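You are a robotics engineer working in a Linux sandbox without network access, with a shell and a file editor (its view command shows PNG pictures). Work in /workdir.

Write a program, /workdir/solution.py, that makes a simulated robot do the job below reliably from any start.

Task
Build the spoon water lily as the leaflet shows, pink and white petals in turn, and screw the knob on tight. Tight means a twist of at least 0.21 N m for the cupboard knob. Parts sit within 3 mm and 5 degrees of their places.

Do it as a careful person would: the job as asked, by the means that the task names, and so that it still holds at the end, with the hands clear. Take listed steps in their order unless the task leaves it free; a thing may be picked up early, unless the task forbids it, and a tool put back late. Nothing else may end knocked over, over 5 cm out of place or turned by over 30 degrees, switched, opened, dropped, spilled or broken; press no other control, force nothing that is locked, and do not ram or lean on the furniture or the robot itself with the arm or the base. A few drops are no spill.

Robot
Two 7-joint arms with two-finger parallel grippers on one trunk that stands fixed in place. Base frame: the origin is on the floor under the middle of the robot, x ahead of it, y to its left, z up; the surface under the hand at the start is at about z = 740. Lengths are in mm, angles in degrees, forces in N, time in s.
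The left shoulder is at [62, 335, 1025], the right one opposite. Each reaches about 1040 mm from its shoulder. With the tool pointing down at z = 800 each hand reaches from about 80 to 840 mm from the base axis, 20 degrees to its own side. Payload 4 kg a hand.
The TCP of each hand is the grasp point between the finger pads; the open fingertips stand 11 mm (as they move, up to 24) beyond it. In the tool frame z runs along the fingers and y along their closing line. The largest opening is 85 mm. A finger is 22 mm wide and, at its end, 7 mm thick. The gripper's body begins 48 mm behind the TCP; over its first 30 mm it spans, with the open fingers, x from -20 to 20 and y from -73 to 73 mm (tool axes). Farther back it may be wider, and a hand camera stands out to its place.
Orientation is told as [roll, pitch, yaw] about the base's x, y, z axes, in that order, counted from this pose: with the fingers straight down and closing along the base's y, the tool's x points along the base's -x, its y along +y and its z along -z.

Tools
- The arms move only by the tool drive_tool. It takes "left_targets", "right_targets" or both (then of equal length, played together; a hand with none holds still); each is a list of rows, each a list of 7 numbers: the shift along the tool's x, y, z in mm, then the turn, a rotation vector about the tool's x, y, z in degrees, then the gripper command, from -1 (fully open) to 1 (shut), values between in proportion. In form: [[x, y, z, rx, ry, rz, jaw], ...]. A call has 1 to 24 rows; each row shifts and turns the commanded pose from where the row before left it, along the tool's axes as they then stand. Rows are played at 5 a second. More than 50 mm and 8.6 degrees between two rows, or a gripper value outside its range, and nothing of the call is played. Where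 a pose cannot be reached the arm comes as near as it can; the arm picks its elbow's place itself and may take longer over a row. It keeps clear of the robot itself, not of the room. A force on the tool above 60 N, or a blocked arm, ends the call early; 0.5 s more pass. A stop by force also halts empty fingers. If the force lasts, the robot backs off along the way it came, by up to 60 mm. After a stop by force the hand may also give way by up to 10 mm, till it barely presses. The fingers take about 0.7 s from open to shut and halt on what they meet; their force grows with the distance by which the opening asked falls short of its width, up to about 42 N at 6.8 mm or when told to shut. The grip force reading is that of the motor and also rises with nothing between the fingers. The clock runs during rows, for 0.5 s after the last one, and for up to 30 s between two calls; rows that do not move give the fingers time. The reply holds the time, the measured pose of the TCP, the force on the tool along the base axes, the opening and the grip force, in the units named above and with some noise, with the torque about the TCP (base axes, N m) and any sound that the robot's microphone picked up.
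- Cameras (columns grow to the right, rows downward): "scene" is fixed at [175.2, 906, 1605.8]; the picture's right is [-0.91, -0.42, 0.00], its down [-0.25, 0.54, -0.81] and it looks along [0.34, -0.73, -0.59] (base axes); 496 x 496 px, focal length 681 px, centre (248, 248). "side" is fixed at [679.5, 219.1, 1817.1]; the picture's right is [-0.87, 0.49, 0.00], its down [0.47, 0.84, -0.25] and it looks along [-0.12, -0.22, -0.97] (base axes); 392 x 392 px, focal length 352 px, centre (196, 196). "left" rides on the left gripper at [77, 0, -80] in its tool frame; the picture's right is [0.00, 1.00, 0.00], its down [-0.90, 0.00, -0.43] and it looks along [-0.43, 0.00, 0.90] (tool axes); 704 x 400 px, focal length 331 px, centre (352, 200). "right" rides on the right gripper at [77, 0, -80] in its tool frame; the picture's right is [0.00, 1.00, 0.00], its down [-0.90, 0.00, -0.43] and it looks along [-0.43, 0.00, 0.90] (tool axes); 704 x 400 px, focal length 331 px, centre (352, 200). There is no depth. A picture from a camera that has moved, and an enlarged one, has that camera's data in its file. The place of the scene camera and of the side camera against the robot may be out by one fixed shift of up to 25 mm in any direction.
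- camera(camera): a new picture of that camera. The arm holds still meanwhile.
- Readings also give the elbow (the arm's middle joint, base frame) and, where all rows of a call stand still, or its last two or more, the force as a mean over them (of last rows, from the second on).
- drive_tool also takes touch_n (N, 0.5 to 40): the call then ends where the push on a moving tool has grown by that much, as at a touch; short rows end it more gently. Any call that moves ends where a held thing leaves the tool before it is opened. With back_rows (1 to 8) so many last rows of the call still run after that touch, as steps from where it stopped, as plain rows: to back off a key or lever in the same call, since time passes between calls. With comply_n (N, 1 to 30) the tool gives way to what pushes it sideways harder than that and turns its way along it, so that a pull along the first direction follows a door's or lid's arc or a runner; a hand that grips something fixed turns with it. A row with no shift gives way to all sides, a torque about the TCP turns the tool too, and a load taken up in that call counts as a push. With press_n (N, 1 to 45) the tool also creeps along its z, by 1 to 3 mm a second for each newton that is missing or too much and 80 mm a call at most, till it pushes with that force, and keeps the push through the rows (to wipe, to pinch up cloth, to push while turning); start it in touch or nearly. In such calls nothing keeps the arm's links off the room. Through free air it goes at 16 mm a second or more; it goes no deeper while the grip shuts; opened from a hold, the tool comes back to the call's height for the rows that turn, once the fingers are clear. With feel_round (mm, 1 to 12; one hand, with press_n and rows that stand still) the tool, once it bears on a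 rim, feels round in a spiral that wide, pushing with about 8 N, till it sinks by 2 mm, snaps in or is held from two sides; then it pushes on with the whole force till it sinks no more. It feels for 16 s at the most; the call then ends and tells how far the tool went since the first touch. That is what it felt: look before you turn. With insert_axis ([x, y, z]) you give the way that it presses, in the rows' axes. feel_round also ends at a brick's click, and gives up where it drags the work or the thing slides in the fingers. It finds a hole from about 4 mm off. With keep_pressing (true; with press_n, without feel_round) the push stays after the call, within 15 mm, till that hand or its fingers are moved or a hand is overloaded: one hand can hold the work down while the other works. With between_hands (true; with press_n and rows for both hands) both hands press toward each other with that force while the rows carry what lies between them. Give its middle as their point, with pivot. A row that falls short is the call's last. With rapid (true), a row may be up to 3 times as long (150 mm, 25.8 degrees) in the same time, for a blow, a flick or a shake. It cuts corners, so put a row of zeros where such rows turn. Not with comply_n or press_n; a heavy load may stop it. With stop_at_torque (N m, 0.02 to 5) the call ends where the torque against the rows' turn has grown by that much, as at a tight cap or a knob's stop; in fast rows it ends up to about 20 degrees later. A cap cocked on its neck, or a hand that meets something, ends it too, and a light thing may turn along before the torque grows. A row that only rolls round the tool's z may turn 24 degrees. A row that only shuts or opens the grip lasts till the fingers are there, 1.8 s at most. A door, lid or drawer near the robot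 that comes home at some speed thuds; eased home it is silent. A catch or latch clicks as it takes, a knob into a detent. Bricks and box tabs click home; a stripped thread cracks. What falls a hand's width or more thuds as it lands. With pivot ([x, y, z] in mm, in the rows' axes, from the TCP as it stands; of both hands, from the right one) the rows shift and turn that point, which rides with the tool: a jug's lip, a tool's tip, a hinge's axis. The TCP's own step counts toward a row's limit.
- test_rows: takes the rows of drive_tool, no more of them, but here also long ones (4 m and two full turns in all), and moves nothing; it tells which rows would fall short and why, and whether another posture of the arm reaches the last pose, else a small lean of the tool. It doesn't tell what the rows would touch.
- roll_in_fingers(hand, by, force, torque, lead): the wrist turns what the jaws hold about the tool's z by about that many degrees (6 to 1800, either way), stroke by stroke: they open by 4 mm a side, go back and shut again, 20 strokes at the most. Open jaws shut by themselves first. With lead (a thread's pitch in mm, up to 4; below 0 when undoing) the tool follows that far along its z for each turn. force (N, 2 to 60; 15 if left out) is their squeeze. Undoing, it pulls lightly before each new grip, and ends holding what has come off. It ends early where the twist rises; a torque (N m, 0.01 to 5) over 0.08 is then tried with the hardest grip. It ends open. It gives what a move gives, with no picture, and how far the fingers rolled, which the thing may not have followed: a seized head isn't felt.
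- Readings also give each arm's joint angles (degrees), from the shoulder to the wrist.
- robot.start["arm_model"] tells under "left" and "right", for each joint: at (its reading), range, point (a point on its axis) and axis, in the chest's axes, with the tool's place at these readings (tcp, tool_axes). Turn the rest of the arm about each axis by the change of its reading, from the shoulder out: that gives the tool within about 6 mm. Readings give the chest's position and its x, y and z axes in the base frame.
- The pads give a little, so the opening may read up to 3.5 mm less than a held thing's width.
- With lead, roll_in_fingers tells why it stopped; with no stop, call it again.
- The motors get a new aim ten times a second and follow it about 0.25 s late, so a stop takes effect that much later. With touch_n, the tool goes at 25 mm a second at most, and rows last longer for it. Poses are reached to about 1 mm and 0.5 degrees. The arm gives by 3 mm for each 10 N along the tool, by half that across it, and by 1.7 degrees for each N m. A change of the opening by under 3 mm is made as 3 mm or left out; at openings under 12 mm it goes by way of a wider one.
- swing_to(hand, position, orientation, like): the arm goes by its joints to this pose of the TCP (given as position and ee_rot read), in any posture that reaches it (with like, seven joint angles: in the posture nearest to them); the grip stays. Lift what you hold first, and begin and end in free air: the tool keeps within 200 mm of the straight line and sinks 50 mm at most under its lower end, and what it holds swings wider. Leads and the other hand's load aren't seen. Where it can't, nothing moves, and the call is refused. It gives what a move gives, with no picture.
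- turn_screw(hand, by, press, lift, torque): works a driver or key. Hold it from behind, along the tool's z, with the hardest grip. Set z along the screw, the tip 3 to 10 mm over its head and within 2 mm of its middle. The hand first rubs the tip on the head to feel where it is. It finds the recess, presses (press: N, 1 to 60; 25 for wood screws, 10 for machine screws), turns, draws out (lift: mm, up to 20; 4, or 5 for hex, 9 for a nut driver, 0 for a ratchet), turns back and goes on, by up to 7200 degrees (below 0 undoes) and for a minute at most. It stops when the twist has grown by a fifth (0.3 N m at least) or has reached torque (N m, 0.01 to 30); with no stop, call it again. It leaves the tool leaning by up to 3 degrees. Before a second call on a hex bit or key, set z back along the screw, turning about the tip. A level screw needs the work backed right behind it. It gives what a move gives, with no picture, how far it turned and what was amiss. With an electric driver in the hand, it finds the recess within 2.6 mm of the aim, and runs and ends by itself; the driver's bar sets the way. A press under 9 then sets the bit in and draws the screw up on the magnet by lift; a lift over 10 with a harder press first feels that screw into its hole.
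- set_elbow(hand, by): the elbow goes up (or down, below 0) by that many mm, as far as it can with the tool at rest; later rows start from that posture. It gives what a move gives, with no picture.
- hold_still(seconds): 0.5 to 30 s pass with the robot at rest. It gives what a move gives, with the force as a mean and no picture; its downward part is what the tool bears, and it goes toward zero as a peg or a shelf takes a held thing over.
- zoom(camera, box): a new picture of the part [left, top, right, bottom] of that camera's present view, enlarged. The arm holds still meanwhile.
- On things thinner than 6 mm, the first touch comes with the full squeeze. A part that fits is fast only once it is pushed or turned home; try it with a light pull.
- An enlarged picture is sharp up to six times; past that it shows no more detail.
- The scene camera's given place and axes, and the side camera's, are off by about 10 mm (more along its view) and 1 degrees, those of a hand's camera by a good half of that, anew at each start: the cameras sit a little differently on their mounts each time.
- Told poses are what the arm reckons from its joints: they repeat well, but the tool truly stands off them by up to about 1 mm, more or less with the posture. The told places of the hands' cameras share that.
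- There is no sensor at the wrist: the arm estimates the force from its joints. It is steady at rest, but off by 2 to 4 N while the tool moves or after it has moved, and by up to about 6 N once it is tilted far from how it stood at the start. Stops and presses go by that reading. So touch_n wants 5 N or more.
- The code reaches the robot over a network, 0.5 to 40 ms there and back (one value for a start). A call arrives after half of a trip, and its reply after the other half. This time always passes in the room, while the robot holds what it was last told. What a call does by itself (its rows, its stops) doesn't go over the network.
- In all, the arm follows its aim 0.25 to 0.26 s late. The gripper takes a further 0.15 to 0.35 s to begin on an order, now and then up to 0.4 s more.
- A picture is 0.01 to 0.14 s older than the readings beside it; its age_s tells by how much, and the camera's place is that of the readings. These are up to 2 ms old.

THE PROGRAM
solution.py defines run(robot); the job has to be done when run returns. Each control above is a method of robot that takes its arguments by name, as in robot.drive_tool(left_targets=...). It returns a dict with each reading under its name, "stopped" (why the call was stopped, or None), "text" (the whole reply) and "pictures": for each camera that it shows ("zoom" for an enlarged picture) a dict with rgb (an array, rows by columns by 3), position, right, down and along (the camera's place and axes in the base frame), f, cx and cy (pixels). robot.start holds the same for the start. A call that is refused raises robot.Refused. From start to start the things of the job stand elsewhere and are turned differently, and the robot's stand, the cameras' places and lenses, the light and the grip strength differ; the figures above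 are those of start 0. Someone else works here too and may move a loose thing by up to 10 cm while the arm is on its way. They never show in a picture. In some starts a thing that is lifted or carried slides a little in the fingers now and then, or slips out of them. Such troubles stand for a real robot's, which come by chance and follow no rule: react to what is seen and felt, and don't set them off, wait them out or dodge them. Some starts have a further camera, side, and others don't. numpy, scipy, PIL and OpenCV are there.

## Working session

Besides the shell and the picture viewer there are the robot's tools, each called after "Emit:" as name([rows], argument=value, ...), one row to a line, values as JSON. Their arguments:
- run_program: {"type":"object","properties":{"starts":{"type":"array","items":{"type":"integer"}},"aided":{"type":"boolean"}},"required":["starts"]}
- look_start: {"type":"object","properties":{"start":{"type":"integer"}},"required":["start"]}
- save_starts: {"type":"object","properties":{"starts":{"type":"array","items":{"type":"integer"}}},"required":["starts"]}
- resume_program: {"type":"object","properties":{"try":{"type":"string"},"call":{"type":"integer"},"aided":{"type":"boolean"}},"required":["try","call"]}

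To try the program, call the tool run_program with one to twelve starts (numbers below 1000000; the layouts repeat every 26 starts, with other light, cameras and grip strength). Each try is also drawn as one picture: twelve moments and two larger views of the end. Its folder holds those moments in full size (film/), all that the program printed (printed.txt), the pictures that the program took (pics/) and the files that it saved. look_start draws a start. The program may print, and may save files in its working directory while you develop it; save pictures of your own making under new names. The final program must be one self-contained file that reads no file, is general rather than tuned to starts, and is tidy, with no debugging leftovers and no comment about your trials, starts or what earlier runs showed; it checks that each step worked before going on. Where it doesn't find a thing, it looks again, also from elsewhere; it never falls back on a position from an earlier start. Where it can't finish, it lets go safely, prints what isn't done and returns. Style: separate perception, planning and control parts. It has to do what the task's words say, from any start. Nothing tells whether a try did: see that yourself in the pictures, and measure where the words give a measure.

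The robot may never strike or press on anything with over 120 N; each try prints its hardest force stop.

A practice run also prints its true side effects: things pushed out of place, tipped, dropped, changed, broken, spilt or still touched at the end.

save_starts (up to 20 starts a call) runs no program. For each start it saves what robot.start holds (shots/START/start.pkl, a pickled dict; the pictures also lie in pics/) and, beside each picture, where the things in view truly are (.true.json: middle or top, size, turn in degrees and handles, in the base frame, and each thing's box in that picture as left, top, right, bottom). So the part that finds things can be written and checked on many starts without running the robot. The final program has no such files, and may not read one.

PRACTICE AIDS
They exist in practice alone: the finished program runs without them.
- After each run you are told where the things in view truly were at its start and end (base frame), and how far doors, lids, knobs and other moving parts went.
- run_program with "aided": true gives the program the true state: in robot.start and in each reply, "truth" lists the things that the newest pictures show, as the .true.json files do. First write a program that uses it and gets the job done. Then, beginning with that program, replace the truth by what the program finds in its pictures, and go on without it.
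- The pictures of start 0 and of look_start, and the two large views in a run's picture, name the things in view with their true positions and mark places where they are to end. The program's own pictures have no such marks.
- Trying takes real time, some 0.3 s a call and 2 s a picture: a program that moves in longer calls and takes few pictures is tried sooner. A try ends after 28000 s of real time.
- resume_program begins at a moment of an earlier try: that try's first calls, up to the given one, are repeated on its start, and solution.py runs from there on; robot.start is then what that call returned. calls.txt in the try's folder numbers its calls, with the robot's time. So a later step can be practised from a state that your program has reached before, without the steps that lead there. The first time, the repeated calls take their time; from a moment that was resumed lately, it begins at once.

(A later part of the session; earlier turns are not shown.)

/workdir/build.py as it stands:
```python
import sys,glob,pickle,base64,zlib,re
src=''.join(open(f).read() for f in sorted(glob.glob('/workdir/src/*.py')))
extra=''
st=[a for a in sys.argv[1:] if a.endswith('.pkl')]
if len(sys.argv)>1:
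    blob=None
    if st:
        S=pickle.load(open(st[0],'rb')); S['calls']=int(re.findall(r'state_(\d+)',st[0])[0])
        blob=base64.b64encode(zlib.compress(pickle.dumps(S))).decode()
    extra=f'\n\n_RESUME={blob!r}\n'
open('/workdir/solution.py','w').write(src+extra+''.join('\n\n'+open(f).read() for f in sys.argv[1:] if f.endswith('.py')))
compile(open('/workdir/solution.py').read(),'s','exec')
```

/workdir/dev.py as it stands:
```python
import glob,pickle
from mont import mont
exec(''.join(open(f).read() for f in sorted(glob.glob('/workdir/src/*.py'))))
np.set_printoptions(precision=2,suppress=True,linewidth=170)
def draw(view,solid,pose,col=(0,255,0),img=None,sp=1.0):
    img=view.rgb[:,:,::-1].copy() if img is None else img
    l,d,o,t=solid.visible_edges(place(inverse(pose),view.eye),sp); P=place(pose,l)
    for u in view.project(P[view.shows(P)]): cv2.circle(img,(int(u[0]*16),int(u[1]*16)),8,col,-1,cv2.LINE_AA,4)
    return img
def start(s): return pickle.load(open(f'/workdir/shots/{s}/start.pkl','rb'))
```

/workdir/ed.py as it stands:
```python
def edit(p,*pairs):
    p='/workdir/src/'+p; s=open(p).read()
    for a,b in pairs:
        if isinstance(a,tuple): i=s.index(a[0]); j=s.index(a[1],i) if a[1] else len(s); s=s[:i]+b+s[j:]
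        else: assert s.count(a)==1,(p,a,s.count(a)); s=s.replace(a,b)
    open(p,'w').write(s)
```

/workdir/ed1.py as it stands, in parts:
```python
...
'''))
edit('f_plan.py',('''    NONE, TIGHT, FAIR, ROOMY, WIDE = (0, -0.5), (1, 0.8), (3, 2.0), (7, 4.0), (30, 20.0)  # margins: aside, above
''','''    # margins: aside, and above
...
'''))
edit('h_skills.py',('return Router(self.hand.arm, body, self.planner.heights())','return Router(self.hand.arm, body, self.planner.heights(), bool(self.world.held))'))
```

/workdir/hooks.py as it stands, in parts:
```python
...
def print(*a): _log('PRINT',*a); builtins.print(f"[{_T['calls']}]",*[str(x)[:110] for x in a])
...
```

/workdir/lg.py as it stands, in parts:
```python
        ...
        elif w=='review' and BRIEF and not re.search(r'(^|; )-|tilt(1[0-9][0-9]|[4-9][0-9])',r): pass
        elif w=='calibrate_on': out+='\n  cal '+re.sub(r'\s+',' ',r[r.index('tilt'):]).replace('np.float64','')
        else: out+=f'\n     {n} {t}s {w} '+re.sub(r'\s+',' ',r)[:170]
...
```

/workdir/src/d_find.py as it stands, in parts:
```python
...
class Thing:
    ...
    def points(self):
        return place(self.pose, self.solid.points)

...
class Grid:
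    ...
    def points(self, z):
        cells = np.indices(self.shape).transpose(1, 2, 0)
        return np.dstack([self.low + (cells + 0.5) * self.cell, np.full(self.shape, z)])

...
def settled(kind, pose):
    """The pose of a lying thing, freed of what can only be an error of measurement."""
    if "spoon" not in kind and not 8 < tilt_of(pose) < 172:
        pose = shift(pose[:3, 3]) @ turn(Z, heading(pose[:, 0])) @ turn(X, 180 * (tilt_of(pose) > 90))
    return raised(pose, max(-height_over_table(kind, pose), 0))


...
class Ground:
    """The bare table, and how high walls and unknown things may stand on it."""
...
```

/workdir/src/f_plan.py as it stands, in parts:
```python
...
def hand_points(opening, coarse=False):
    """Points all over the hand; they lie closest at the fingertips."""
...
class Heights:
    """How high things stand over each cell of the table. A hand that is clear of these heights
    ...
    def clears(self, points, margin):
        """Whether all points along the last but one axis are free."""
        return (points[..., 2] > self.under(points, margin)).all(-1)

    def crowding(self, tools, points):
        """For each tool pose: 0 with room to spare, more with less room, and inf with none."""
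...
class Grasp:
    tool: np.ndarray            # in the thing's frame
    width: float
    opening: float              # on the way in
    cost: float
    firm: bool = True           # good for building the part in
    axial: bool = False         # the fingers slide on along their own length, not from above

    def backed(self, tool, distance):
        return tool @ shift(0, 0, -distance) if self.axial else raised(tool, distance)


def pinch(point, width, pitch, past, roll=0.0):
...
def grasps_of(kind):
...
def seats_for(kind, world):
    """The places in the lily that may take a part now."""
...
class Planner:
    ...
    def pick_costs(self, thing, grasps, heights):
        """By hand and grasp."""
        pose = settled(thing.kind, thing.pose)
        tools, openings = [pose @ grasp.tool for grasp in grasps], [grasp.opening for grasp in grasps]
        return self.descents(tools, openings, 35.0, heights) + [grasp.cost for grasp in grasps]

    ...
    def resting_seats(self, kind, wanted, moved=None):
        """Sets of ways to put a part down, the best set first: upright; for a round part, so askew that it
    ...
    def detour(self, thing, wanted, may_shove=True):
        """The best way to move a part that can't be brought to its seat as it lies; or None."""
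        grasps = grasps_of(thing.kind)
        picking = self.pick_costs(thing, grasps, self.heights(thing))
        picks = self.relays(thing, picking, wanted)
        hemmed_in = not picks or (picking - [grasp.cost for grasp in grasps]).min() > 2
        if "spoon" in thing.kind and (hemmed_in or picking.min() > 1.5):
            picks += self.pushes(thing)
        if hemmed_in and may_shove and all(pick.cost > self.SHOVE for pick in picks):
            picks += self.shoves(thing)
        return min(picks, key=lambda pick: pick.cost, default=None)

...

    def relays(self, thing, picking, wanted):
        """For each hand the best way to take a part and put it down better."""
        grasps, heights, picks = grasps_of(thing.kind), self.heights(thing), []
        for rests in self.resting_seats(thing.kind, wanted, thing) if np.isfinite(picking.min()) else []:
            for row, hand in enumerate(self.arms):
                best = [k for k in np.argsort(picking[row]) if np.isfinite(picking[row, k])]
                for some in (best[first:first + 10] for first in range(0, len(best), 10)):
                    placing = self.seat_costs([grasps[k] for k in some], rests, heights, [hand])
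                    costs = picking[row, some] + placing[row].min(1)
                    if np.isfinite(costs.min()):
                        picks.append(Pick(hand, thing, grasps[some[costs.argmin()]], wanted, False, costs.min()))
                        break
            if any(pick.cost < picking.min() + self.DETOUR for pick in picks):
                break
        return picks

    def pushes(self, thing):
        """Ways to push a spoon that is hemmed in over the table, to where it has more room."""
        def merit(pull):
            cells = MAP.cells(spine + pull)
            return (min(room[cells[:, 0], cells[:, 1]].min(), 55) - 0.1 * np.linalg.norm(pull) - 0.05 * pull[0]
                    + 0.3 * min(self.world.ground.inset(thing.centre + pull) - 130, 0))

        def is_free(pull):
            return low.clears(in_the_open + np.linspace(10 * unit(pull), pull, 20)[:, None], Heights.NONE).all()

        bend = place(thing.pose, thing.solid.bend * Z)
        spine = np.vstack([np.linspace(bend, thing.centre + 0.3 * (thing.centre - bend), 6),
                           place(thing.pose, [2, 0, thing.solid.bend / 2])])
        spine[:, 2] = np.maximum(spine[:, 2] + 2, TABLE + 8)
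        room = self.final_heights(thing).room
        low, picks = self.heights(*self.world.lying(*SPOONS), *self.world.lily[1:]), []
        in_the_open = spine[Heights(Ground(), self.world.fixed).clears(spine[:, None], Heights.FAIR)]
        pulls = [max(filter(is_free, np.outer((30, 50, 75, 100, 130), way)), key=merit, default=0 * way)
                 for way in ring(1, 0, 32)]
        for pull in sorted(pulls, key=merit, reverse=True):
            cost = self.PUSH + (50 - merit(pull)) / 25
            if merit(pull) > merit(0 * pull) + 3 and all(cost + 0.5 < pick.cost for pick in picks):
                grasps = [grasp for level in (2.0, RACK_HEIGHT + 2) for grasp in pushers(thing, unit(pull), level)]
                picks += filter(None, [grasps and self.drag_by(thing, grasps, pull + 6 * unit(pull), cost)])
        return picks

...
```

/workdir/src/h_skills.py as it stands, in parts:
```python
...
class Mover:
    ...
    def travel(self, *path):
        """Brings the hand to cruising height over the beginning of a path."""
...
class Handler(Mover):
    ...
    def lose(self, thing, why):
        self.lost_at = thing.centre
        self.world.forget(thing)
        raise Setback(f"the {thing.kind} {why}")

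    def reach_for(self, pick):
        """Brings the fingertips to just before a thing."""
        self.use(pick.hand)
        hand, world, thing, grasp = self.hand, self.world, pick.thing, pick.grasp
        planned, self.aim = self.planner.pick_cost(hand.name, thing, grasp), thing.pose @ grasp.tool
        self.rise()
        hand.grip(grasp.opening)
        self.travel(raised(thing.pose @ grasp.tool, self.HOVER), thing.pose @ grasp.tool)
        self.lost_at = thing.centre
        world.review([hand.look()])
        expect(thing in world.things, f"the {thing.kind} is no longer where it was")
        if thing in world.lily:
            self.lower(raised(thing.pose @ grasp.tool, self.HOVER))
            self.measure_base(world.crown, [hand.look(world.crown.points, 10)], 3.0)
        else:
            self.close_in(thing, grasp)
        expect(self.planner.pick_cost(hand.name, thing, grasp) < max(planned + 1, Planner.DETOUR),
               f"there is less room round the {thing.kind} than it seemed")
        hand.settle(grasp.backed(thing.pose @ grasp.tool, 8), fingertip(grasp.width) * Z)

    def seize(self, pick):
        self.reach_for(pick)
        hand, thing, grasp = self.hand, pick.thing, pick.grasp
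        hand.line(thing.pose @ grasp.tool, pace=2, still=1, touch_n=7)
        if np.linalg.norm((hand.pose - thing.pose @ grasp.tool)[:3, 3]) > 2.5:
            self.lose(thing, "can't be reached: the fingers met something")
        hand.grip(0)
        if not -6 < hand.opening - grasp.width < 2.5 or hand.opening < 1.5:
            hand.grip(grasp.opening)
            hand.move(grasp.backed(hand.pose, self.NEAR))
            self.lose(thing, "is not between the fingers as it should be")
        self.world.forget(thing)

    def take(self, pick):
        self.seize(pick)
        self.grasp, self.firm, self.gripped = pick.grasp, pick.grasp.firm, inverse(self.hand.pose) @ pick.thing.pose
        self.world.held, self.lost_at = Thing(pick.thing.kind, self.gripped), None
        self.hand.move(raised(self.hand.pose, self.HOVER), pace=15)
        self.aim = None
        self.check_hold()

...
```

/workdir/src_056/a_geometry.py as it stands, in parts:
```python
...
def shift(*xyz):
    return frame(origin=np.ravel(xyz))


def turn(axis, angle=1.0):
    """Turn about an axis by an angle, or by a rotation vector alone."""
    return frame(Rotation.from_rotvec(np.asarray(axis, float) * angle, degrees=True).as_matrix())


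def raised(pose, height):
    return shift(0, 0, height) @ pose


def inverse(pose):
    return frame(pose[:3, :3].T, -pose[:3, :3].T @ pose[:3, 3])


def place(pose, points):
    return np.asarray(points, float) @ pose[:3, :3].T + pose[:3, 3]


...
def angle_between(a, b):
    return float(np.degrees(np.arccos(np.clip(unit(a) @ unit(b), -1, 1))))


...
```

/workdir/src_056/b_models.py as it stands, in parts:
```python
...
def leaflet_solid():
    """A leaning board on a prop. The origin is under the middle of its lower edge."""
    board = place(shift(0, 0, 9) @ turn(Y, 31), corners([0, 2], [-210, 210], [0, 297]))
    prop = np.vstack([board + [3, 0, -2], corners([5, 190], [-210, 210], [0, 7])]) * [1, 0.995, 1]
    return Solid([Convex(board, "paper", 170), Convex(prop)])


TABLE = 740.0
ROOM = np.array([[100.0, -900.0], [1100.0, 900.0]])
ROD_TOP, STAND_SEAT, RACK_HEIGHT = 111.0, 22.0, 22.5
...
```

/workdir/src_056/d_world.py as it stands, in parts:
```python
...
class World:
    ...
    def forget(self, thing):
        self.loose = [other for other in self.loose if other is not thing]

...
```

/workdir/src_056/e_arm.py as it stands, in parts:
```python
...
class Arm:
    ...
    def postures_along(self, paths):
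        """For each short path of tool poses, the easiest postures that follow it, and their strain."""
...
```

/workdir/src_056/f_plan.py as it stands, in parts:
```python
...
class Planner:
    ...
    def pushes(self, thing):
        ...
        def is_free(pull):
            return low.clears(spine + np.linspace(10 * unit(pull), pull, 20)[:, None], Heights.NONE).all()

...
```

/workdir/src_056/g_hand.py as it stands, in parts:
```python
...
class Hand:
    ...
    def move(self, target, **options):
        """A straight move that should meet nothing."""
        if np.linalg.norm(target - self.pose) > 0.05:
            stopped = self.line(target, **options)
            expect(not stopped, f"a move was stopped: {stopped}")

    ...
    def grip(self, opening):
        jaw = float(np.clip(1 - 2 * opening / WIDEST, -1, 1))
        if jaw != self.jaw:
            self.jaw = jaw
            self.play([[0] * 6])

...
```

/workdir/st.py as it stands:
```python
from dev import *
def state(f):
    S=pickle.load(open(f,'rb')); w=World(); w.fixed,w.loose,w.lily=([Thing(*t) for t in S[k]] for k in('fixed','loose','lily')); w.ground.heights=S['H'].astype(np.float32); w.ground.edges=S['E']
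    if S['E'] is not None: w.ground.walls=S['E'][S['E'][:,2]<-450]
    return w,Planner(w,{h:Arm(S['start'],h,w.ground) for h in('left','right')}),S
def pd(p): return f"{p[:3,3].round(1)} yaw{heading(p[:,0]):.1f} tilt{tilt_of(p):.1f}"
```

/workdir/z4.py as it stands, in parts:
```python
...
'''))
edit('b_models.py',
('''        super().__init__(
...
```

View /workdir/v/o.png

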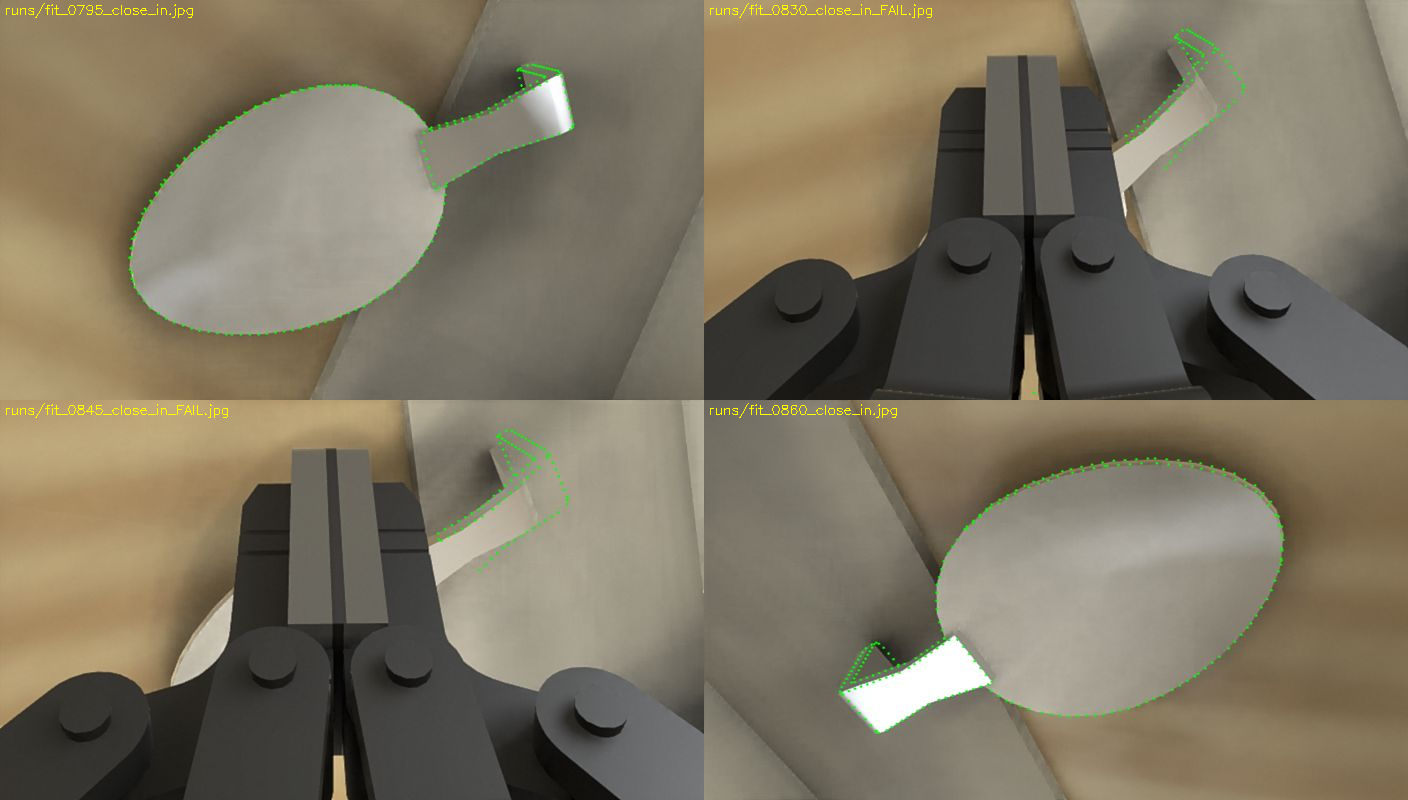

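```bash
cd /workdir && python - <<'E'
from ed import edit
edit('f_plan.py',("""            return low.clears(in_the_open + np.linspace""","""            return low.clears(spine + np.linspace"""),
("""        in_the_open = spine[Heights(Ground(), self.world.fixed).clears(spine[:, None], Heights.FAIR)]
""",""),
("""    axial: bool = False         # the fingers slide on along their own length, not from above

    def backed(self, tool, distance):
        return tool @ shift(0, 0, -distance) if self.axial else raised(tool, distance)
""","""    axial: bool = False         # the fingers slide on along their own length, not from above
    reach: float = 0.0          # how far they have to slide in under something

    def backed(self, tool, distance=0.0):
        return tool @ shift(0, 0, -self.reach - distance) if self.axial else raised(tool, distance)
"""),
("""        tools, openings = [pose @ grasp.tool for grasp in grasps], [grasp.opening for grasp in grasps]
""","""        tools, openings = [grasp.backed(pose @ grasp.tool) for grasp in grasps], [grasp.opening for grasp in grasps]
"""),
("""        picks = self.relays(thing, picking, wanted)
""","""        picks = self.relays(thing, grasps, wanted) or self.relays(thing, self.grasps_under_board(thing), wanted)
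"""),
("""    def relays(self, thing, picking, wanted):
        \"\"\"For each hand the best way to take a part and put it down better.\"\"\"
        grasps, heights, picks = grasps_of(thing.kind), self.heights(thing), []
        for rests in self.resting_seats(thing.kind, wanted, thing) if np.isfinite(picking.min()) else []:
""","""    def grasps_under_board(self, thing):
        \"\"\"Ways to reach for a part that lies under one end of the leaflet's leaning board, and to draw it out.\"\"\"
        def is_free(points):
            return (heights.clears(points[:, None], Heights.TIGHT) | under_board(leaflet, points)).all()

        heights, grasps = self.heights(thing), []
        for leaflet, grasp in itertools.product(self.world.fixed, grasps_of(thing.kind)):
            tool = settled(thing.kind, thing.pose) @ grasp.tool
            reach = next((reach for reach in (25, 50, 75)
                          if heights.clears(thing.points - reach * tool[:3, 2], Heights.FAIR)), None)
            if reach and all(is_free(place(tool, hand_points(round(grasp.opening)) - back * Z))
                             for back in range(0, reach, 10)):
                grasps.append(replace(grasp, cost=grasp.cost + reach / 25, firm=False, axial=True, reach=reach))
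        return grasps

    def relays(self, thing, grasps, wanted):
        \"\"\"For each hand the best of these ways to take a part and put it down better.\"\"\"
        heights, picks = self.heights(thing), []
        picking = self.pick_costs(thing, grasps, heights) if grasps else np.inf
        for rests in self.resting_seats(thing.kind, wanted, thing) if np.isfinite(picking).any() else []:
"""))
edit('b_models.py',('''TABLE = 740.0
''','''def under_board(leaflet, points):
    """Whether points are in the open space under either end of the leaflet's board."""
    x, y, z = place(inverse(leaflet.pose), points).T
    return (np.abs(y) > 170) & (z > 7) & (x > 10 + z * np.tan(np.radians(LEAFLET_LEAN)))


TABLE, LEAFLET_LEAN = 740.0, 31.0
'''),("turn(Y, 31), corners","turn(Y, LEAFLET_LEAN), corners"))
edit('h_skills.py',("""        self.travel(raised(thing.pose @ grasp.tool, self.HOVER), thing.pose @ grasp.tool)
""","""        self.travel(raised(grasp.backed(self.aim), self.HOVER), grasp.backed(self.aim))
"""),("""        if np.linalg.norm((hand.pose - thing.pose @ grasp.tool)[:3, 3]) > 2.5:
            self.lose(thing, "can't be reached: the fingers met something")
        hand.grip(0)
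        if not -6 < hand.opening - grasp.width < 2.5 or hand.opening < 1.5:
            hand.grip(grasp.opening)
            hand.move(grasp.backed(hand.pose, self.NEAR))
            self.lose(thing, "is not between the fingers as it should be")
""","""        arrived = np.linalg.norm((hand.pose - thing.pose @ grasp.tool)[:3, 3]) < 2.5
        if arrived:
            hand.grip(0)
        if not arrived or not max(grasp.width - 6, 1.5) < hand.opening < grasp.width + 2.5:
            hand.grip(grasp.opening)
            hand.move(grasp.backed(hand.pose, self.NEAR))
            self.lose(thing, "is not between the fingers as it should be" if arrived else "is barred to the fingers")
"""),("""        self.hand.move(raised(self.hand.pose, self.HOVER), pace=15)
        self.aim = None
""","""        self.hand.move(self.grasp.backed(self.hand.pose), pace=10)
        self.hand.move(raised(self.hand.pose, self.HOVER), pace=15)
        self.aim = None
"""))
E
python build.py hooks.py; cat > d11.py <<'E'
from st import *
import time
w,P,S=state('runs/053_start156/state_0940.pkl')
for pose in (shift(875.3,91.9,746.5)@turn(Z,143.1)@turn(Y,28.7),shift(881,86,744.7)@turn(Z,110)@turn(Y,26.6),shift(850,150,741)@turn(Z,-110)@turn(Y,20),shift(840,75,746)@turn(Z,100)@turn(Y,28),shift(880,100,746)@turn(Z,175)@turn(Y,22)):
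    th=Thing('white spoon',pose); w.loose.append(th)
    t=time.time(); G=P.grasps_under_board(th); print(len(G),time.time()-t)
    p=P.detour(th,seats_for(th.kind,w))
    if p: T=th.pose@p.grasp.tool; print(p.hand,p.cost,p.pull,p.grasp.reach,p.grasp.width,T[:3,3],T[:3,2],T[:3,1])
    print(time.time()-t); w.forget(th)
E
python d11.py
```

```text
0 0.3493647575378418
1.1054983139038086
42 0.1620016098022461
left 6.095883697446211 None 0.0 37.6 [856.37 153.67 763.37] [ 0.27 -0.74 -0.62] [-0.94 -0.34  0.  ]
1.5414631366729736
28 0.12663483619689941
left 2.8644173195544678 None 0.0 10.0 [844.9  150.18 774.66] [ 0.3  -0.13 -0.95] [ 0.84 -0.43  0.32]
1.8471951484680176
16 0.1265122890472412
0.8463797569274902
0 0.07605195045471191
4.867206335067749
```

```bash
cd /workdir && cat > d11.py <<'E'
from st import *
import time
w,P,S=state('runs/053_start156/state_0940.pkl'); L=w.fixed[0]
for pose in (shift(875.3,91.9,746.5)@turn(Z,143.1)@turn(Y,28.7),shift(840,75,746)@turn(Z,100)@turn(Y,28)):
    th=Thing('white spoon',pose); w.loose.append(th); H=P.heights(th); R=[]
    for g in grasps_of(th.kind):
        T=pose@g.tool; lean=angle_between(T[:3,2],-Z)
        if lean>64: continue
        reach=next((r for r in (25,50,75,100) if H.clears(th.points-r*T[:3,2],Heights.FAIR)),None)
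        pts=place(T,hand_points(round(g.opening))); bad=~(H.clears(pts[:,None],Heights.TIGHT)|under_board(L,pts))
        u=-g.tool[:3,2]; q=place(inverse(L.pose),pts[bad]) if bad.any() else np.zeros((1,3))
        c=P.pick_costs(th,[replace(g,axial=True,reach=reach or 75)],H).min() if bad.sum()<60 else 0
        R.append((bad.sum(),reach or 0,round(lean),round(np.degrees(np.arctan2(u[0],u[2]))),round(np.degrees(np.arcsin(u[1]))),g.width,str(q.min(0).round()),str(q.max(0).round()),c))
    for r in sorted(R)[:14]: print(r)
    w.forget(th)
E
python d11.py | sed 's/np.int64//g;s/np.float64//g'
```

```text
((1), 50, 48, 12, -29, 10.0, '[ 62. 209.  88.]', '[ 62. 209.  88.]', (inf))
((1), 50, 48, 12, -29, 10.0, '[ 98. 211.   6.]', '[ 98. 211.   6.]', (inf))
((2), 50, 57, 23, -28, 10.0, '[100. 210.   5.]', '[104. 211.   6.]', (3.250722953435628))
((4), 50, 57, 23, -28, 10.0, '[ 28. 209.   0.]', '[105. 317.   7.]', (3.249543855683338))
((6), 50, 41, 0, -30, 10.0, '[ 60. 205.  88.]', '[ 67. 210. 108.]', (inf))
((6), 50, 41, 0, -30, 10.0, '[ 60. 207.  87.]', '[ 66. 210. 108.]', (inf))
((12), 50, 60, 31, -13, 10.0, '[ 29. 201.  48.]', '[ 48. 210.  73.]', (2.30505551308586))
((14), 50, 34, -12, -29, 10.0, '[ 60. 201.  87.]', '[ 78. 211. 123.]', (inf))
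((14), 50, 62, 32, -17, 10.0, '[ 30. 203.  50.]', '[ 50. 211.  79.]', (2.971234879521413))
((15), 50, 51, 21, -14, 10.0, '[ 33. 197.  55.]', '[ 54. 211.  84.]', (1.8275548663629457))
((17), 50, 52, 21, -19, 10.0, '[ 35. 199.  58.]', '[ 56. 210.  90.]', (2.980412110938194))
((18), 50, 34, -12, -29, 10.0, '[ 60. 200.  87.]', '[ 77. 210. 125.]', (inf))
((18), 50, 51, 21, -14, 10.0, '[ 29. 199.  50.]', '[ 54. 210.  83.]', (1.8275548663629457))
((18), 50, 62, 32, -17, 10.0, '[ 31. 199.  54.]', '[ 54. 211.  83.]', (3.371234879521413))
((0), 50, 48, 20, 0, 10.0, '[0. 0. 0.]', '[0. 0. 0.]', (inf))
((0), 50, 53, 25, 0, 10.0, '[0. 0. 0.]', '[0. 0. 0.]', (inf))
((0), 50, 53, 25, 0, 10.0, '[0. 0. 0.]', '[0. 0. 0.]', (inf))
((0), 50, 53, 25, 0, 10.0, '[0. 0. 0.]', '[0. 0. 0.]', (inf))
((0), 50, 53, 25, 0, 10.0, '[0. 0. 0.]', '[0. 0. 0.]', (inf))
((0), 50, 58, 30, 0, 10.0, '[0. 0. 0.]', '[0. 0. 0.]', (inf))
((0), 50, 58, 30, 0, 10.0, '[0. 0. 0.]', '[0. 0. 0.]', (inf))
((0), 50, 58, 30, 0, 10.0, '[0. 0. 0.]', '[0. 0. 0.]', (inf))
((0), 50, 63, 35, 0, 10.0, '[0. 0. 0.]', '[0. 0. 0.]', (inf))
((0), 50, 63, 35, 0, 10.0, '[0. 0. 0.]', '[0. 0. 0.]', (inf))
((0), 50, 63, 35, 0, 10.0, '[0. 0. 0.]', '[0. 0. 0.]', (inf))
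((0), 75, 33, 5, 0, 37.6, '[0. 0. 0.]', '[0. 0. 0.]', (inf))
((0), 75, 33, 5, 0, 37.6, '[0. 0. 0.]', '[0. 0. 0.]', (inf))
((0), 75, 43, 15, 0, 37.6, '[0. 0. 0.]', '[0. 0. 0.]', (inf))
```

```bash
cd /workdir && sed -i 's/& (z > 7) &/\& (z > 4) \&/' src/b_models.py && python build.py hooks.py; cat > d11.py <<'E'
from st import *
import time
w,P,S=state('runs/053_start156/state_0940.pkl'); L=w.fixed[0]
for pose in (shift(875.3,91.9,746.5)@turn(Z,143.1)@turn(Y,28.7),shift(872.4,90.9,744.3)@turn(Z,136.6)@turn(Y,26.6),shift(840,75,746)@turn(Z,100)@turn(Y,28)):
    th=Thing('white spoon',pose); w.loose.append(th); H=P.heights(th); G=P.grasps_under_board(th); print(len(G))
    for g in G[:8]:
        T=g.backed(pose@g.tool); q,s=P.arms['left'].postures_along([[raised(T,35),T]])
        print(round(angle_between(T[:3,2],-Z)),g.reach,H.crowding([T],hand_points(round(g.opening))),q[0,1].round(),s,P.reach('left',[[raised(T,35),T]],H)[1])
    p=P.detour(th,seats_for(th.kind,w))
    if p: T=th.pose@p.grasp.tool; print(p.hand,p.cost,p.pull,p.grasp.reach,p.grasp.width,T[:3,3],T[:3,2],T[:3,1])
    w.forget(th)
E
python d11.py | sed 's/np.int64//g;s/np.float64//g'
```

```text
3
48 50 [0.] [nan nan nan nan nan nan nan] [inf] [inf]
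57 50 [0.] [ -6.  81.   0.  33. -62.  67.  72.] [0.02] [0.02]
65 50 [0.] [ -7.  79.   0.  48. -79.  62.  91.] [0.] [0.]
left 6.029006942616183 None 50 10.0 [857.06 115.98 771.78] [ 0.27 -0.79 -0.55] [-0.71 -0.55  0.44]
5
47 50 [0.] [nan nan nan nan nan nan nan] [inf] [inf]
47 50 [0.] [nan nan nan nan nan nan nan] [inf] [inf]
55 50 [0.] [nan nan nan nan nan nan nan] [inf] [inf]
42 50 [0.] [  3.  58.   0.  74. -64.  29.  94.] [0.] [0.]
42 50 [0.] [  3.  58.   0.  74. -64.  29. -86.] [0.] [0.]
left 7.0651593304748825 None 50 37.6 [821.64 138.9  765.25] [ 0.48 -0.46 -0.75] [-0.69 -0.73  0.  ]
17
58 50 [0.] [nan nan nan nan nan nan nan] [inf] [inf]
63 50 [0.] [nan nan nan nan nan nan nan] [inf] [inf]
68 50 [0.] [nan nan nan nan nan nan nan] [inf] [inf]
53 50 [0.] [nan nan nan nan nan nan nan] [inf] [inf]
58 50 [0.] [nan nan nan nan nan nan nan] [inf] [inf]
60 50 [0.] [nan nan nan nan nan nan nan] [inf] [inf]
63 50 [0.] [nan nan nan nan nan nan nan] [inf] [inf]
53 50 [0.] [nan nan nan nan nan nan nan] [inf] [inf]
```

```bash
cd /workdir && python build.py hooks.py runs/053_start156/state_0755.pkl
```

```text
(no output)
```

Emit:
resume_program(try="053_start156", call=755)

```text
start 156: the program ran to its end; ended at 2185 s after 663 calls; force stops 0; side effects: none; picture: runs/058_start156/film.png
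truly, at the start (base frame, mm): lily stand middle [654.0, -133.0, 795.0], turned -77.0 degrees; tart tin middle [396.0, -260.0, 748.0], turned -119.0 degrees; large hub middle [503.0, -536.0, 756.0], turned 174.0 degrees; soup spoon middle [414.0, 233.0, 743.0], turned -74.0 degrees; soup spoon middle [589.0, 327.0, 743.0], turned -172.0 degrees; soup spoon middle [501.0, -61.0, 743.0], turned -147.0 degrees; soup spoon middle [524.0, 128.0, 743.0], turned -85.0 degrees; soup spoon middle [662.0, 211.0, 763.0], turned -110.0 degrees; soup spoon middle [759.0, 260.0, 743.0], turned 110.0 degrees; soup spoon middle [822.0, 147.0, 743.0], turned 163.0 degrees; soup spoon middle [736.0, 2.0, 743.0], turned 116.0 degrees; small hub middle [479.0, -406.0, 761.0], turned -51.0 degrees; teaspoon middle [729.0, -423.0, 760.0], turned -156.0 degrees; teaspoon middle [721.0, -294.0, 760.0], turned -86.0 degrees; teaspoon middle [868.0, -415.0, 742.0], turned 50.0 degrees; teaspoon middle [768.0, -370.0, 742.0], turned 12.0 degrees
truly, at the end (base frame, mm): lily stand middle [660.0, -133.0, 795.0], turned -80.0 degrees; tart tin middle [659.0, -133.0, 770.0], turned -136.0 degrees; large hub middle [659.0, -133.0, 780.0], turned -25.0 degrees; soup spoon middle [596.0, -104.0, 787.0], turned 155.0 degrees; soup spoon middle [594.0, -157.0, 787.0], turned -160.0 degrees; soup spoon middle [629.0, -196.0, 787.0], turned -115.0 degrees; soup spoon middle [724.0, -110.0, 787.0], turned 20.0 degrees; soup spoon middle [722.0, -163.0, 787.0], turned -25.0 degrees; soup spoon middle [683.0, -199.0, 787.0], turned -70.0 degrees; soup spoon middle [689.0, -70.0, 787.0], turned 65.0 degrees; soup spoon middle [635.0, -68.0, 787.0], turned 110.0 degrees; small hub middle [660.0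, -134.0, 818.0], turned 34.0 degrees; teaspoon middle [704.0, -156.0, 817.0], turned -26.0 degrees; teaspoon middle [620.0, -161.0, 817.0], turned -146.0 degrees; teaspoon middle [658.0, -85.0, 817.0], turned 94.0 degrees; teaspoon middle [663.0, -182.0, 817.0], turned -86.0 degrees
[798] Trying again: there is less room round the white spoon than it seemed.
[1416] The lily is built, and its knob is tightened with about 0.35 N m.
```

```bash
cd /workdir && head -24 runs/058*/log.txt | cut -c1-190; python lg.py -b runs/058* | cut -c1-170 | grep -v 'PRINT\| call ' | tail; grep -n 'roll_in\|tighten' runs/058*/log.txt | cut -c1-250; grep -h 'tighten ' runs/05[136]*/log.txt | cut -c1-100 | awk '{print $4,$5,$6,$7,$8}' | tr '\n' ';'
```

```text
[771 1114s]    look_over [526. 533. 740.] ['white spoon']  cpu7
[786 1130s]    review +white spoon [872.5  97.2 746.9] yaw141.5 tilt25.9 s0.83
[786 1130s]    look_over [622. 542. 740.] []  cpu7
[786 1130s] TAKE left white spoon [872.5  97.2 746.9] yaw141.5 tilt25.9 pitch25 roll-0 w38 lean51 RELAY slot 5 cost 6.8
[798 1163s]    close_in d=[-3.1   1.1  -5.46] r=[-1.1  0.5 -0.3] score 0.77 n354 
[798 1163s] PRINT Trying again: there is less room round the white spoon than it seemed.
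[798 1163s]    at left [ -4.  66. -11.  73. -80.  25. -68.] [821. 142. 776.] open 45.1
[799 1165s] TAKE left white spoon [875.3  92.7 743.4] yaw141.2 tilt26.2 pitch31 roll-13 w10 lean59 RELAY slot 5 cost 5.1
[805 1182s]    review ~teaspoon d=[ 2.96 -0.79 -2.59] r=[-1.1 -1.9  1.2]
[811 1190s]    close_in d=[-0.29  1.94 -0.39] r=[ 3.2 -0.2  0.5] score 0.79 n163 
[822 1208s]    check_hold d=[ 1.41  1.08 -2.43] r=[ 0.1 -3.3 -1.4] score 0.73 n38 
[822 1208s]    take width 10.4  
[828 1218s]    check_hold d=[-1.84 -0.5   2.44] r=[0.6 3.1 0.8] score 0.74 n37 
[833 1227s]    let_go [ 410.4 -120.4  742.6] yaw45.0 tilt24.9  
[851 1244s]    review +white spoon [ 410.1 -120.7  740.7] yaw42.8 tilt23.3 s0.83; ~teaspoon d=[ 1.1  -3.89  0.4 ] r=[-1.9 -0.3  5.2]
[851 1244s]    look_over [453. -77. 751.] []  cpu6
[851 1244s] TAKE right white spoon [ 410.1 -120.7  740.7] yaw42.8 tilt23.3 pitch5 roll-0 w10 lean28 direct slot 5 cost 0.7
[864 1270s]    close_in d=[ 1.4  -0.58  0.06] r=[-0.6 -0.6 -0. ] score 0.83 n426 
[874 1281s]    check_hold d=[ 0.15 -0.1   0.18] r=[ 0.1 -0.1  0.2] score 0.80 n166 
[874 1281s]    take width 10.1  
[878 1286s]    measure_base d=[-4.64  1.35 -0.48] r=[  0.   0. -10.] score 0.61 n232 
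[880 1287s]    check_hold d=[ 0.11 -0.03  0.14] r=[-0.2 -0.  -0.2] score 0.74 n165 
[884 1293s]    check_hold d=[0.01 0.08 0.02] r=[0.2 0.  0.1] score 0.80 n166 
[886 1294s]    measure_base d=[-0.33 -0.72  0.13] r=[0. 0. 0.] score 0.73 n33 
== runs/058_start156
     771 1114s look_over [526. 533. 740.] ['white spoon'] cpu7
786 l white (872,97) t26 p25 l51 RELAY w38 s5 c6.8 cl.77[-3.1,1.1,-5.5|-1.1,0.5,-0.3]
799 l white (875,92) t26 p31 l59 RELAY w10 s5 c5.1 ch.73[1.4,1.1,-2.4|0.1,-3.3,-1.4] ch.74[-1.8,-0.5,2.4|0.6,3.1,0.8]
1110 r teaspoon (846,-440) t27 p-60 l33 RELAY w8 s2 c2.0
1199 r teaspoon (734,-375) t29 p-30 l7 RELAY w8 s2 c1.3 cl.83[2.9,0.5,-0.7|0.8,-3.6,-0.0]
1328 r knob (462,30) t0 p-0 l0 sN c0.0 T T
     1413 2176s tighten 0.347 d=[-0.28 -0.06 -0.3 ] r=[-0.2 0.3 35.7] 
145:[1374 1946s]    call roll_in_fingers {} stopped: None {'fingers rolled': 720.0, 'strokes': 5} [659.8, -133.3, 882.2] [-2.3, 0.0, 1.4] 45.9 [0.08, -0.6, 0.05]
146:[1379 2015s]    call roll_in_fingers {} stopped: None {'fingers rolled': 720.0, 'strokes': 5} [658.5, -133.3, 879.3] [-0.4, 0.7, -0.5] 45.6 [-0.01, -0.3, 0.03]
147:[1384 2076s]    call roll_in_fingers {} stopped: None {'fingers rolled': 720.0, 'strokes': 5} [659.5, -133.4, 877.6] [0.3, 0.1, 0.1] 45.9 [0.11, -0.04, 0.16]
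148:[1389 2136s]    call roll_in_fingers {} stopped: the twist at the wrist rose to the torque asked for {'fingers rolled': 11.0, 'strokes': 2} [659.2, -133.9, 878.1] [-0.9, 1.7, 0.4] 46.8 [-0.14, -0.23, 0.05]
149:[1413 2176s]    tighten 0.347 d=[-0.28 -0.06 -0.3 ] r=[-0.2  0.3 35.7]  
151:[1416 2180s] PRINT The lily is built, and its knob is tightened with about 0.35 N m.
0.394 d=[-0.19 0.22 0.7 ];0.285 d=[ 0.01 -0.5 -0.3;0.321 d=[ 0.19 -0.04 0.1;0.340 d=[-0.21 -0.46 -0.2 ];0.334 d=[-0.24 -0.34 0.21] r=[-0.2;0.322 d=[-0.53 0.48 0.6 ];0.301 d=[ 1. 0.15 -0.19];0.292 d=[1.53 0.72 0.16] r=[-0.6;0.308 d=[-0.04 0.22 0.3 ];0.318 d=[ 0.36 -0.23 -0.68];0.304 d=[ 0.92 -0.06 -0.68];0.226 d=[0.17 1.19 0.73] r=[-0.;0.290 d=[0.33 0.3 0. ];0.307 d=[0.25 0.26 0.3 ];0.282 d=[ 0.38 -0.38 0.01];0.314 d=[-0.16 -0.71 0. ];0.392 d=[ 0.6 -0.55 -0.97];0.332 d=[ 0.03 0.82 -0.1;0.292 d=[0.36 0.7 0.62] r=[;0.291 d=[ 0.33 0.38 -0.1;0.289 d=[-0.6 0.19 0.2 ];0.312 d=[ 1.9 0.79 -1.19];0.312 d=[ 0.21 -0.4 0.7;0.359 d=[-0.73 -0.23 -0.01] r=[;0.391 d=[-0.17 -0.25 -0.1 ];0.291 d=[-0.32 0.02 0.3 ];0.282 d=[ 0.88 -0.18 0.3;0.281 d=[ 0.09 0.29 -0.1;0.361 d=[-0.09 0.27 0.1 ];0.306 d=[ 0.18 0.14 -0.5;0.360 d=[0.08 0.6 0.2 ];0.339 d=[-0.3 0.04 -0.6 ];
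```

```bash
cd /workdir && ls && wc -l src/*.py && ls runs | tail -20
```

```text
build.py
c4.py
c5.py
c6.py
c7.py
c8.py
c9.py
cal1.py
cal2.py
cal3.py
col1.py
d1.py
d10.py
d11.py
d2.py
d3.py
d4.py
d5.py
d6.py
d7.py
d8.py
d9.py
dev.py
e1.py
e2.py
e3.py
e4.py
e5.py
e6.py
e7.py
e8.py
ed.py
ed1.py
ex1.py
ex10.py
ex11.py
ex12.py
ex13.py
ex14.py
ex15.py
ex16.py
ex17.py
ex18.py
ex19.py
ex2.py
ex20.py
ex3.py
ex4.py
ex5.py
ex5lib.py
ex6.py
ex7.py
ex8.py
ex9.py
exb.py
exlib.py
grip1.py
hm.py
hooks.py
lg.py
log.txt
m1.py
m2.py
m3.py
m4.py
m5.py
m6.py
mont.py
p0.py
p1.py
p2.py
p3.py
pics
q1.py
q2.py
q3.py
q4.py
runs
s1.py
s2.py
s3.py
s4.py
s5.py
s6.py
s7.py
s8.py
s9.py
shape1.py
shape2.py
shape3.py
shape4.py
shots
showlog.py
sk.py
solution.py
src
src_043
src_049
src_053
src_056
st.py
start0
sv.py
t1.py
t2.py
tb.py
truth.py
u1.py
u10.py
u11.py
u2.py
u3.py
u4.py
u5.py
u6.py
u7.py
u8.py
u9.py
v
vw.py
w1.py
w2.py
w3.py
w4.py
w5.py
w6.py
w7.py
wm.py
x1.py
y1.py
y2.out
y2.py
y3.py
y4.py
y5.py
z1.py
z2.py
z3.py
z4.py
z5.py
z6.py
z7.py
z8.py
z9.py
   198 src/a_geometry.py
   154 src/b_models.py
   233 src/c_fit.py
   366 src/d_find.py
   110 src/d_world.py
    94 src/e_arm.py
   648 src/f_plan.py
    87 src/f_route.py
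   159 src/g_hand.py
   489 src/h_skills.py
   134 src/i_job.py
  2672 total
053_start160
053_start161
053_start162
053_start167
054_start155
055_start155
056_start168
056_start169
056_start170
056_start171
056_start172
056_start173
056_start174
056_start175
056_start176
056_start177
056_start178
056_start179
057_start156
058_start156
```

```bash
cd /workdir && ls runs/058* | head -50 && python lg.py -b runs/058* | cut -c1-200 | head -80
```

```text
calls.txt
film
film.png
fit
fit_0798_close_in.jpg
fit_0811_close_in.jpg
fit_0822_check_hold.jpg
fit_0828_check_hold.jpg
fit_0864_close_in.jpg
fit_0874_check_hold.jpg
fit_0878_measure_base.jpg
fit_0880_check_hold.jpg
fit_0884_check_hold.jpg
fit_0886_measure_base.jpg
fit_0897_confirm.jpg
fit_0909_close_in.jpg
fit_0915_check_hold.jpg
fit_0921_measure_base.jpg
fit_0923_check_hold.jpg
fit_0928_check_hold.jpg
fit_0936_confirm.jpg
fit_0949_close_in.jpg
fit_0955_check_hold.jpg
fit_0959_measure_base.jpg
fit_0961_check_hold.jpg
fit_0965_check_hold.jpg
fit_0967_measure_base.jpg
fit_0976_confirm.jpg
fit_0989_close_in.jpg
fit_0999_check_hold.jpg
fit_1003_measure_base.jpg
fit_1005_check_hold.jpg
fit_1009_check_hold.jpg
fit_1011_measure_base.jpg
fit_1023_confirm.jpg
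fit_1035_close_in.jpg
fit_1043_check_hold.jpg
fit_1047_measure_base.jpg
fit_1049_check_hold.jpg
fit_1053_check_hold.jpg
fit_1055_measure_base.jpg
fit_1067_confirm.jpg
fit_1078_close_in.jpg
fit_1088_check_hold.jpg
fit_1092_measure_base.jpg
fit_1094_check_hold.jpg
fit_1098_check_hold.jpg
fit_1100_measure_base.jpg
fit_1110_confirm.jpg
fit_1122_close_in.jpg
== runs/058_start156
     771 1114s look_over [526. 533. 740.] ['white spoon'] cpu7
786 l white (872,97) t26 p25 l51 RELAY w38 s5 c6.8 cl.77[-3.1,1.1,-5.5|-1.1,0.5,-0.3]
     798 1163s PRINT Trying again: there is less room round the white spoon than it seemed.
799 l white (875,92) t26 p31 l59 RELAY w10 s5 c5.1 ch.73[1.4,1.1,-2.4|0.1,-3.3,-1.4] ch.74[-1.8,-0.5,2.4|0.6,3.1,0.8]
1110 r teaspoon (846,-440) t27 p-60 l33 RELAY w8 s2 c2.0
1199 r teaspoon (734,-375) t29 p-30 l7 RELAY w8 s2 c1.3 cl.83[2.9,0.5,-0.7|0.8,-3.6,-0.0]
1328 r knob (462,30) t0 p-0 l0 sN c0.0 T T
     1373 call drive_tool {'press_n': 8, 'feel_round': 3} stopped: stopped in row 5 (right hand): it sank and bears again, or is held from two sides {'the right tool went since the first touch': [-1.4
     1413 2176s tighten 0.347 d=[-0.28 -0.06 -0.3 ] r=[-0.2 0.3 35.7] 
     1416 2180s PRINT The lily is built, and its knob is tightened with about 0.35 N m.
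```

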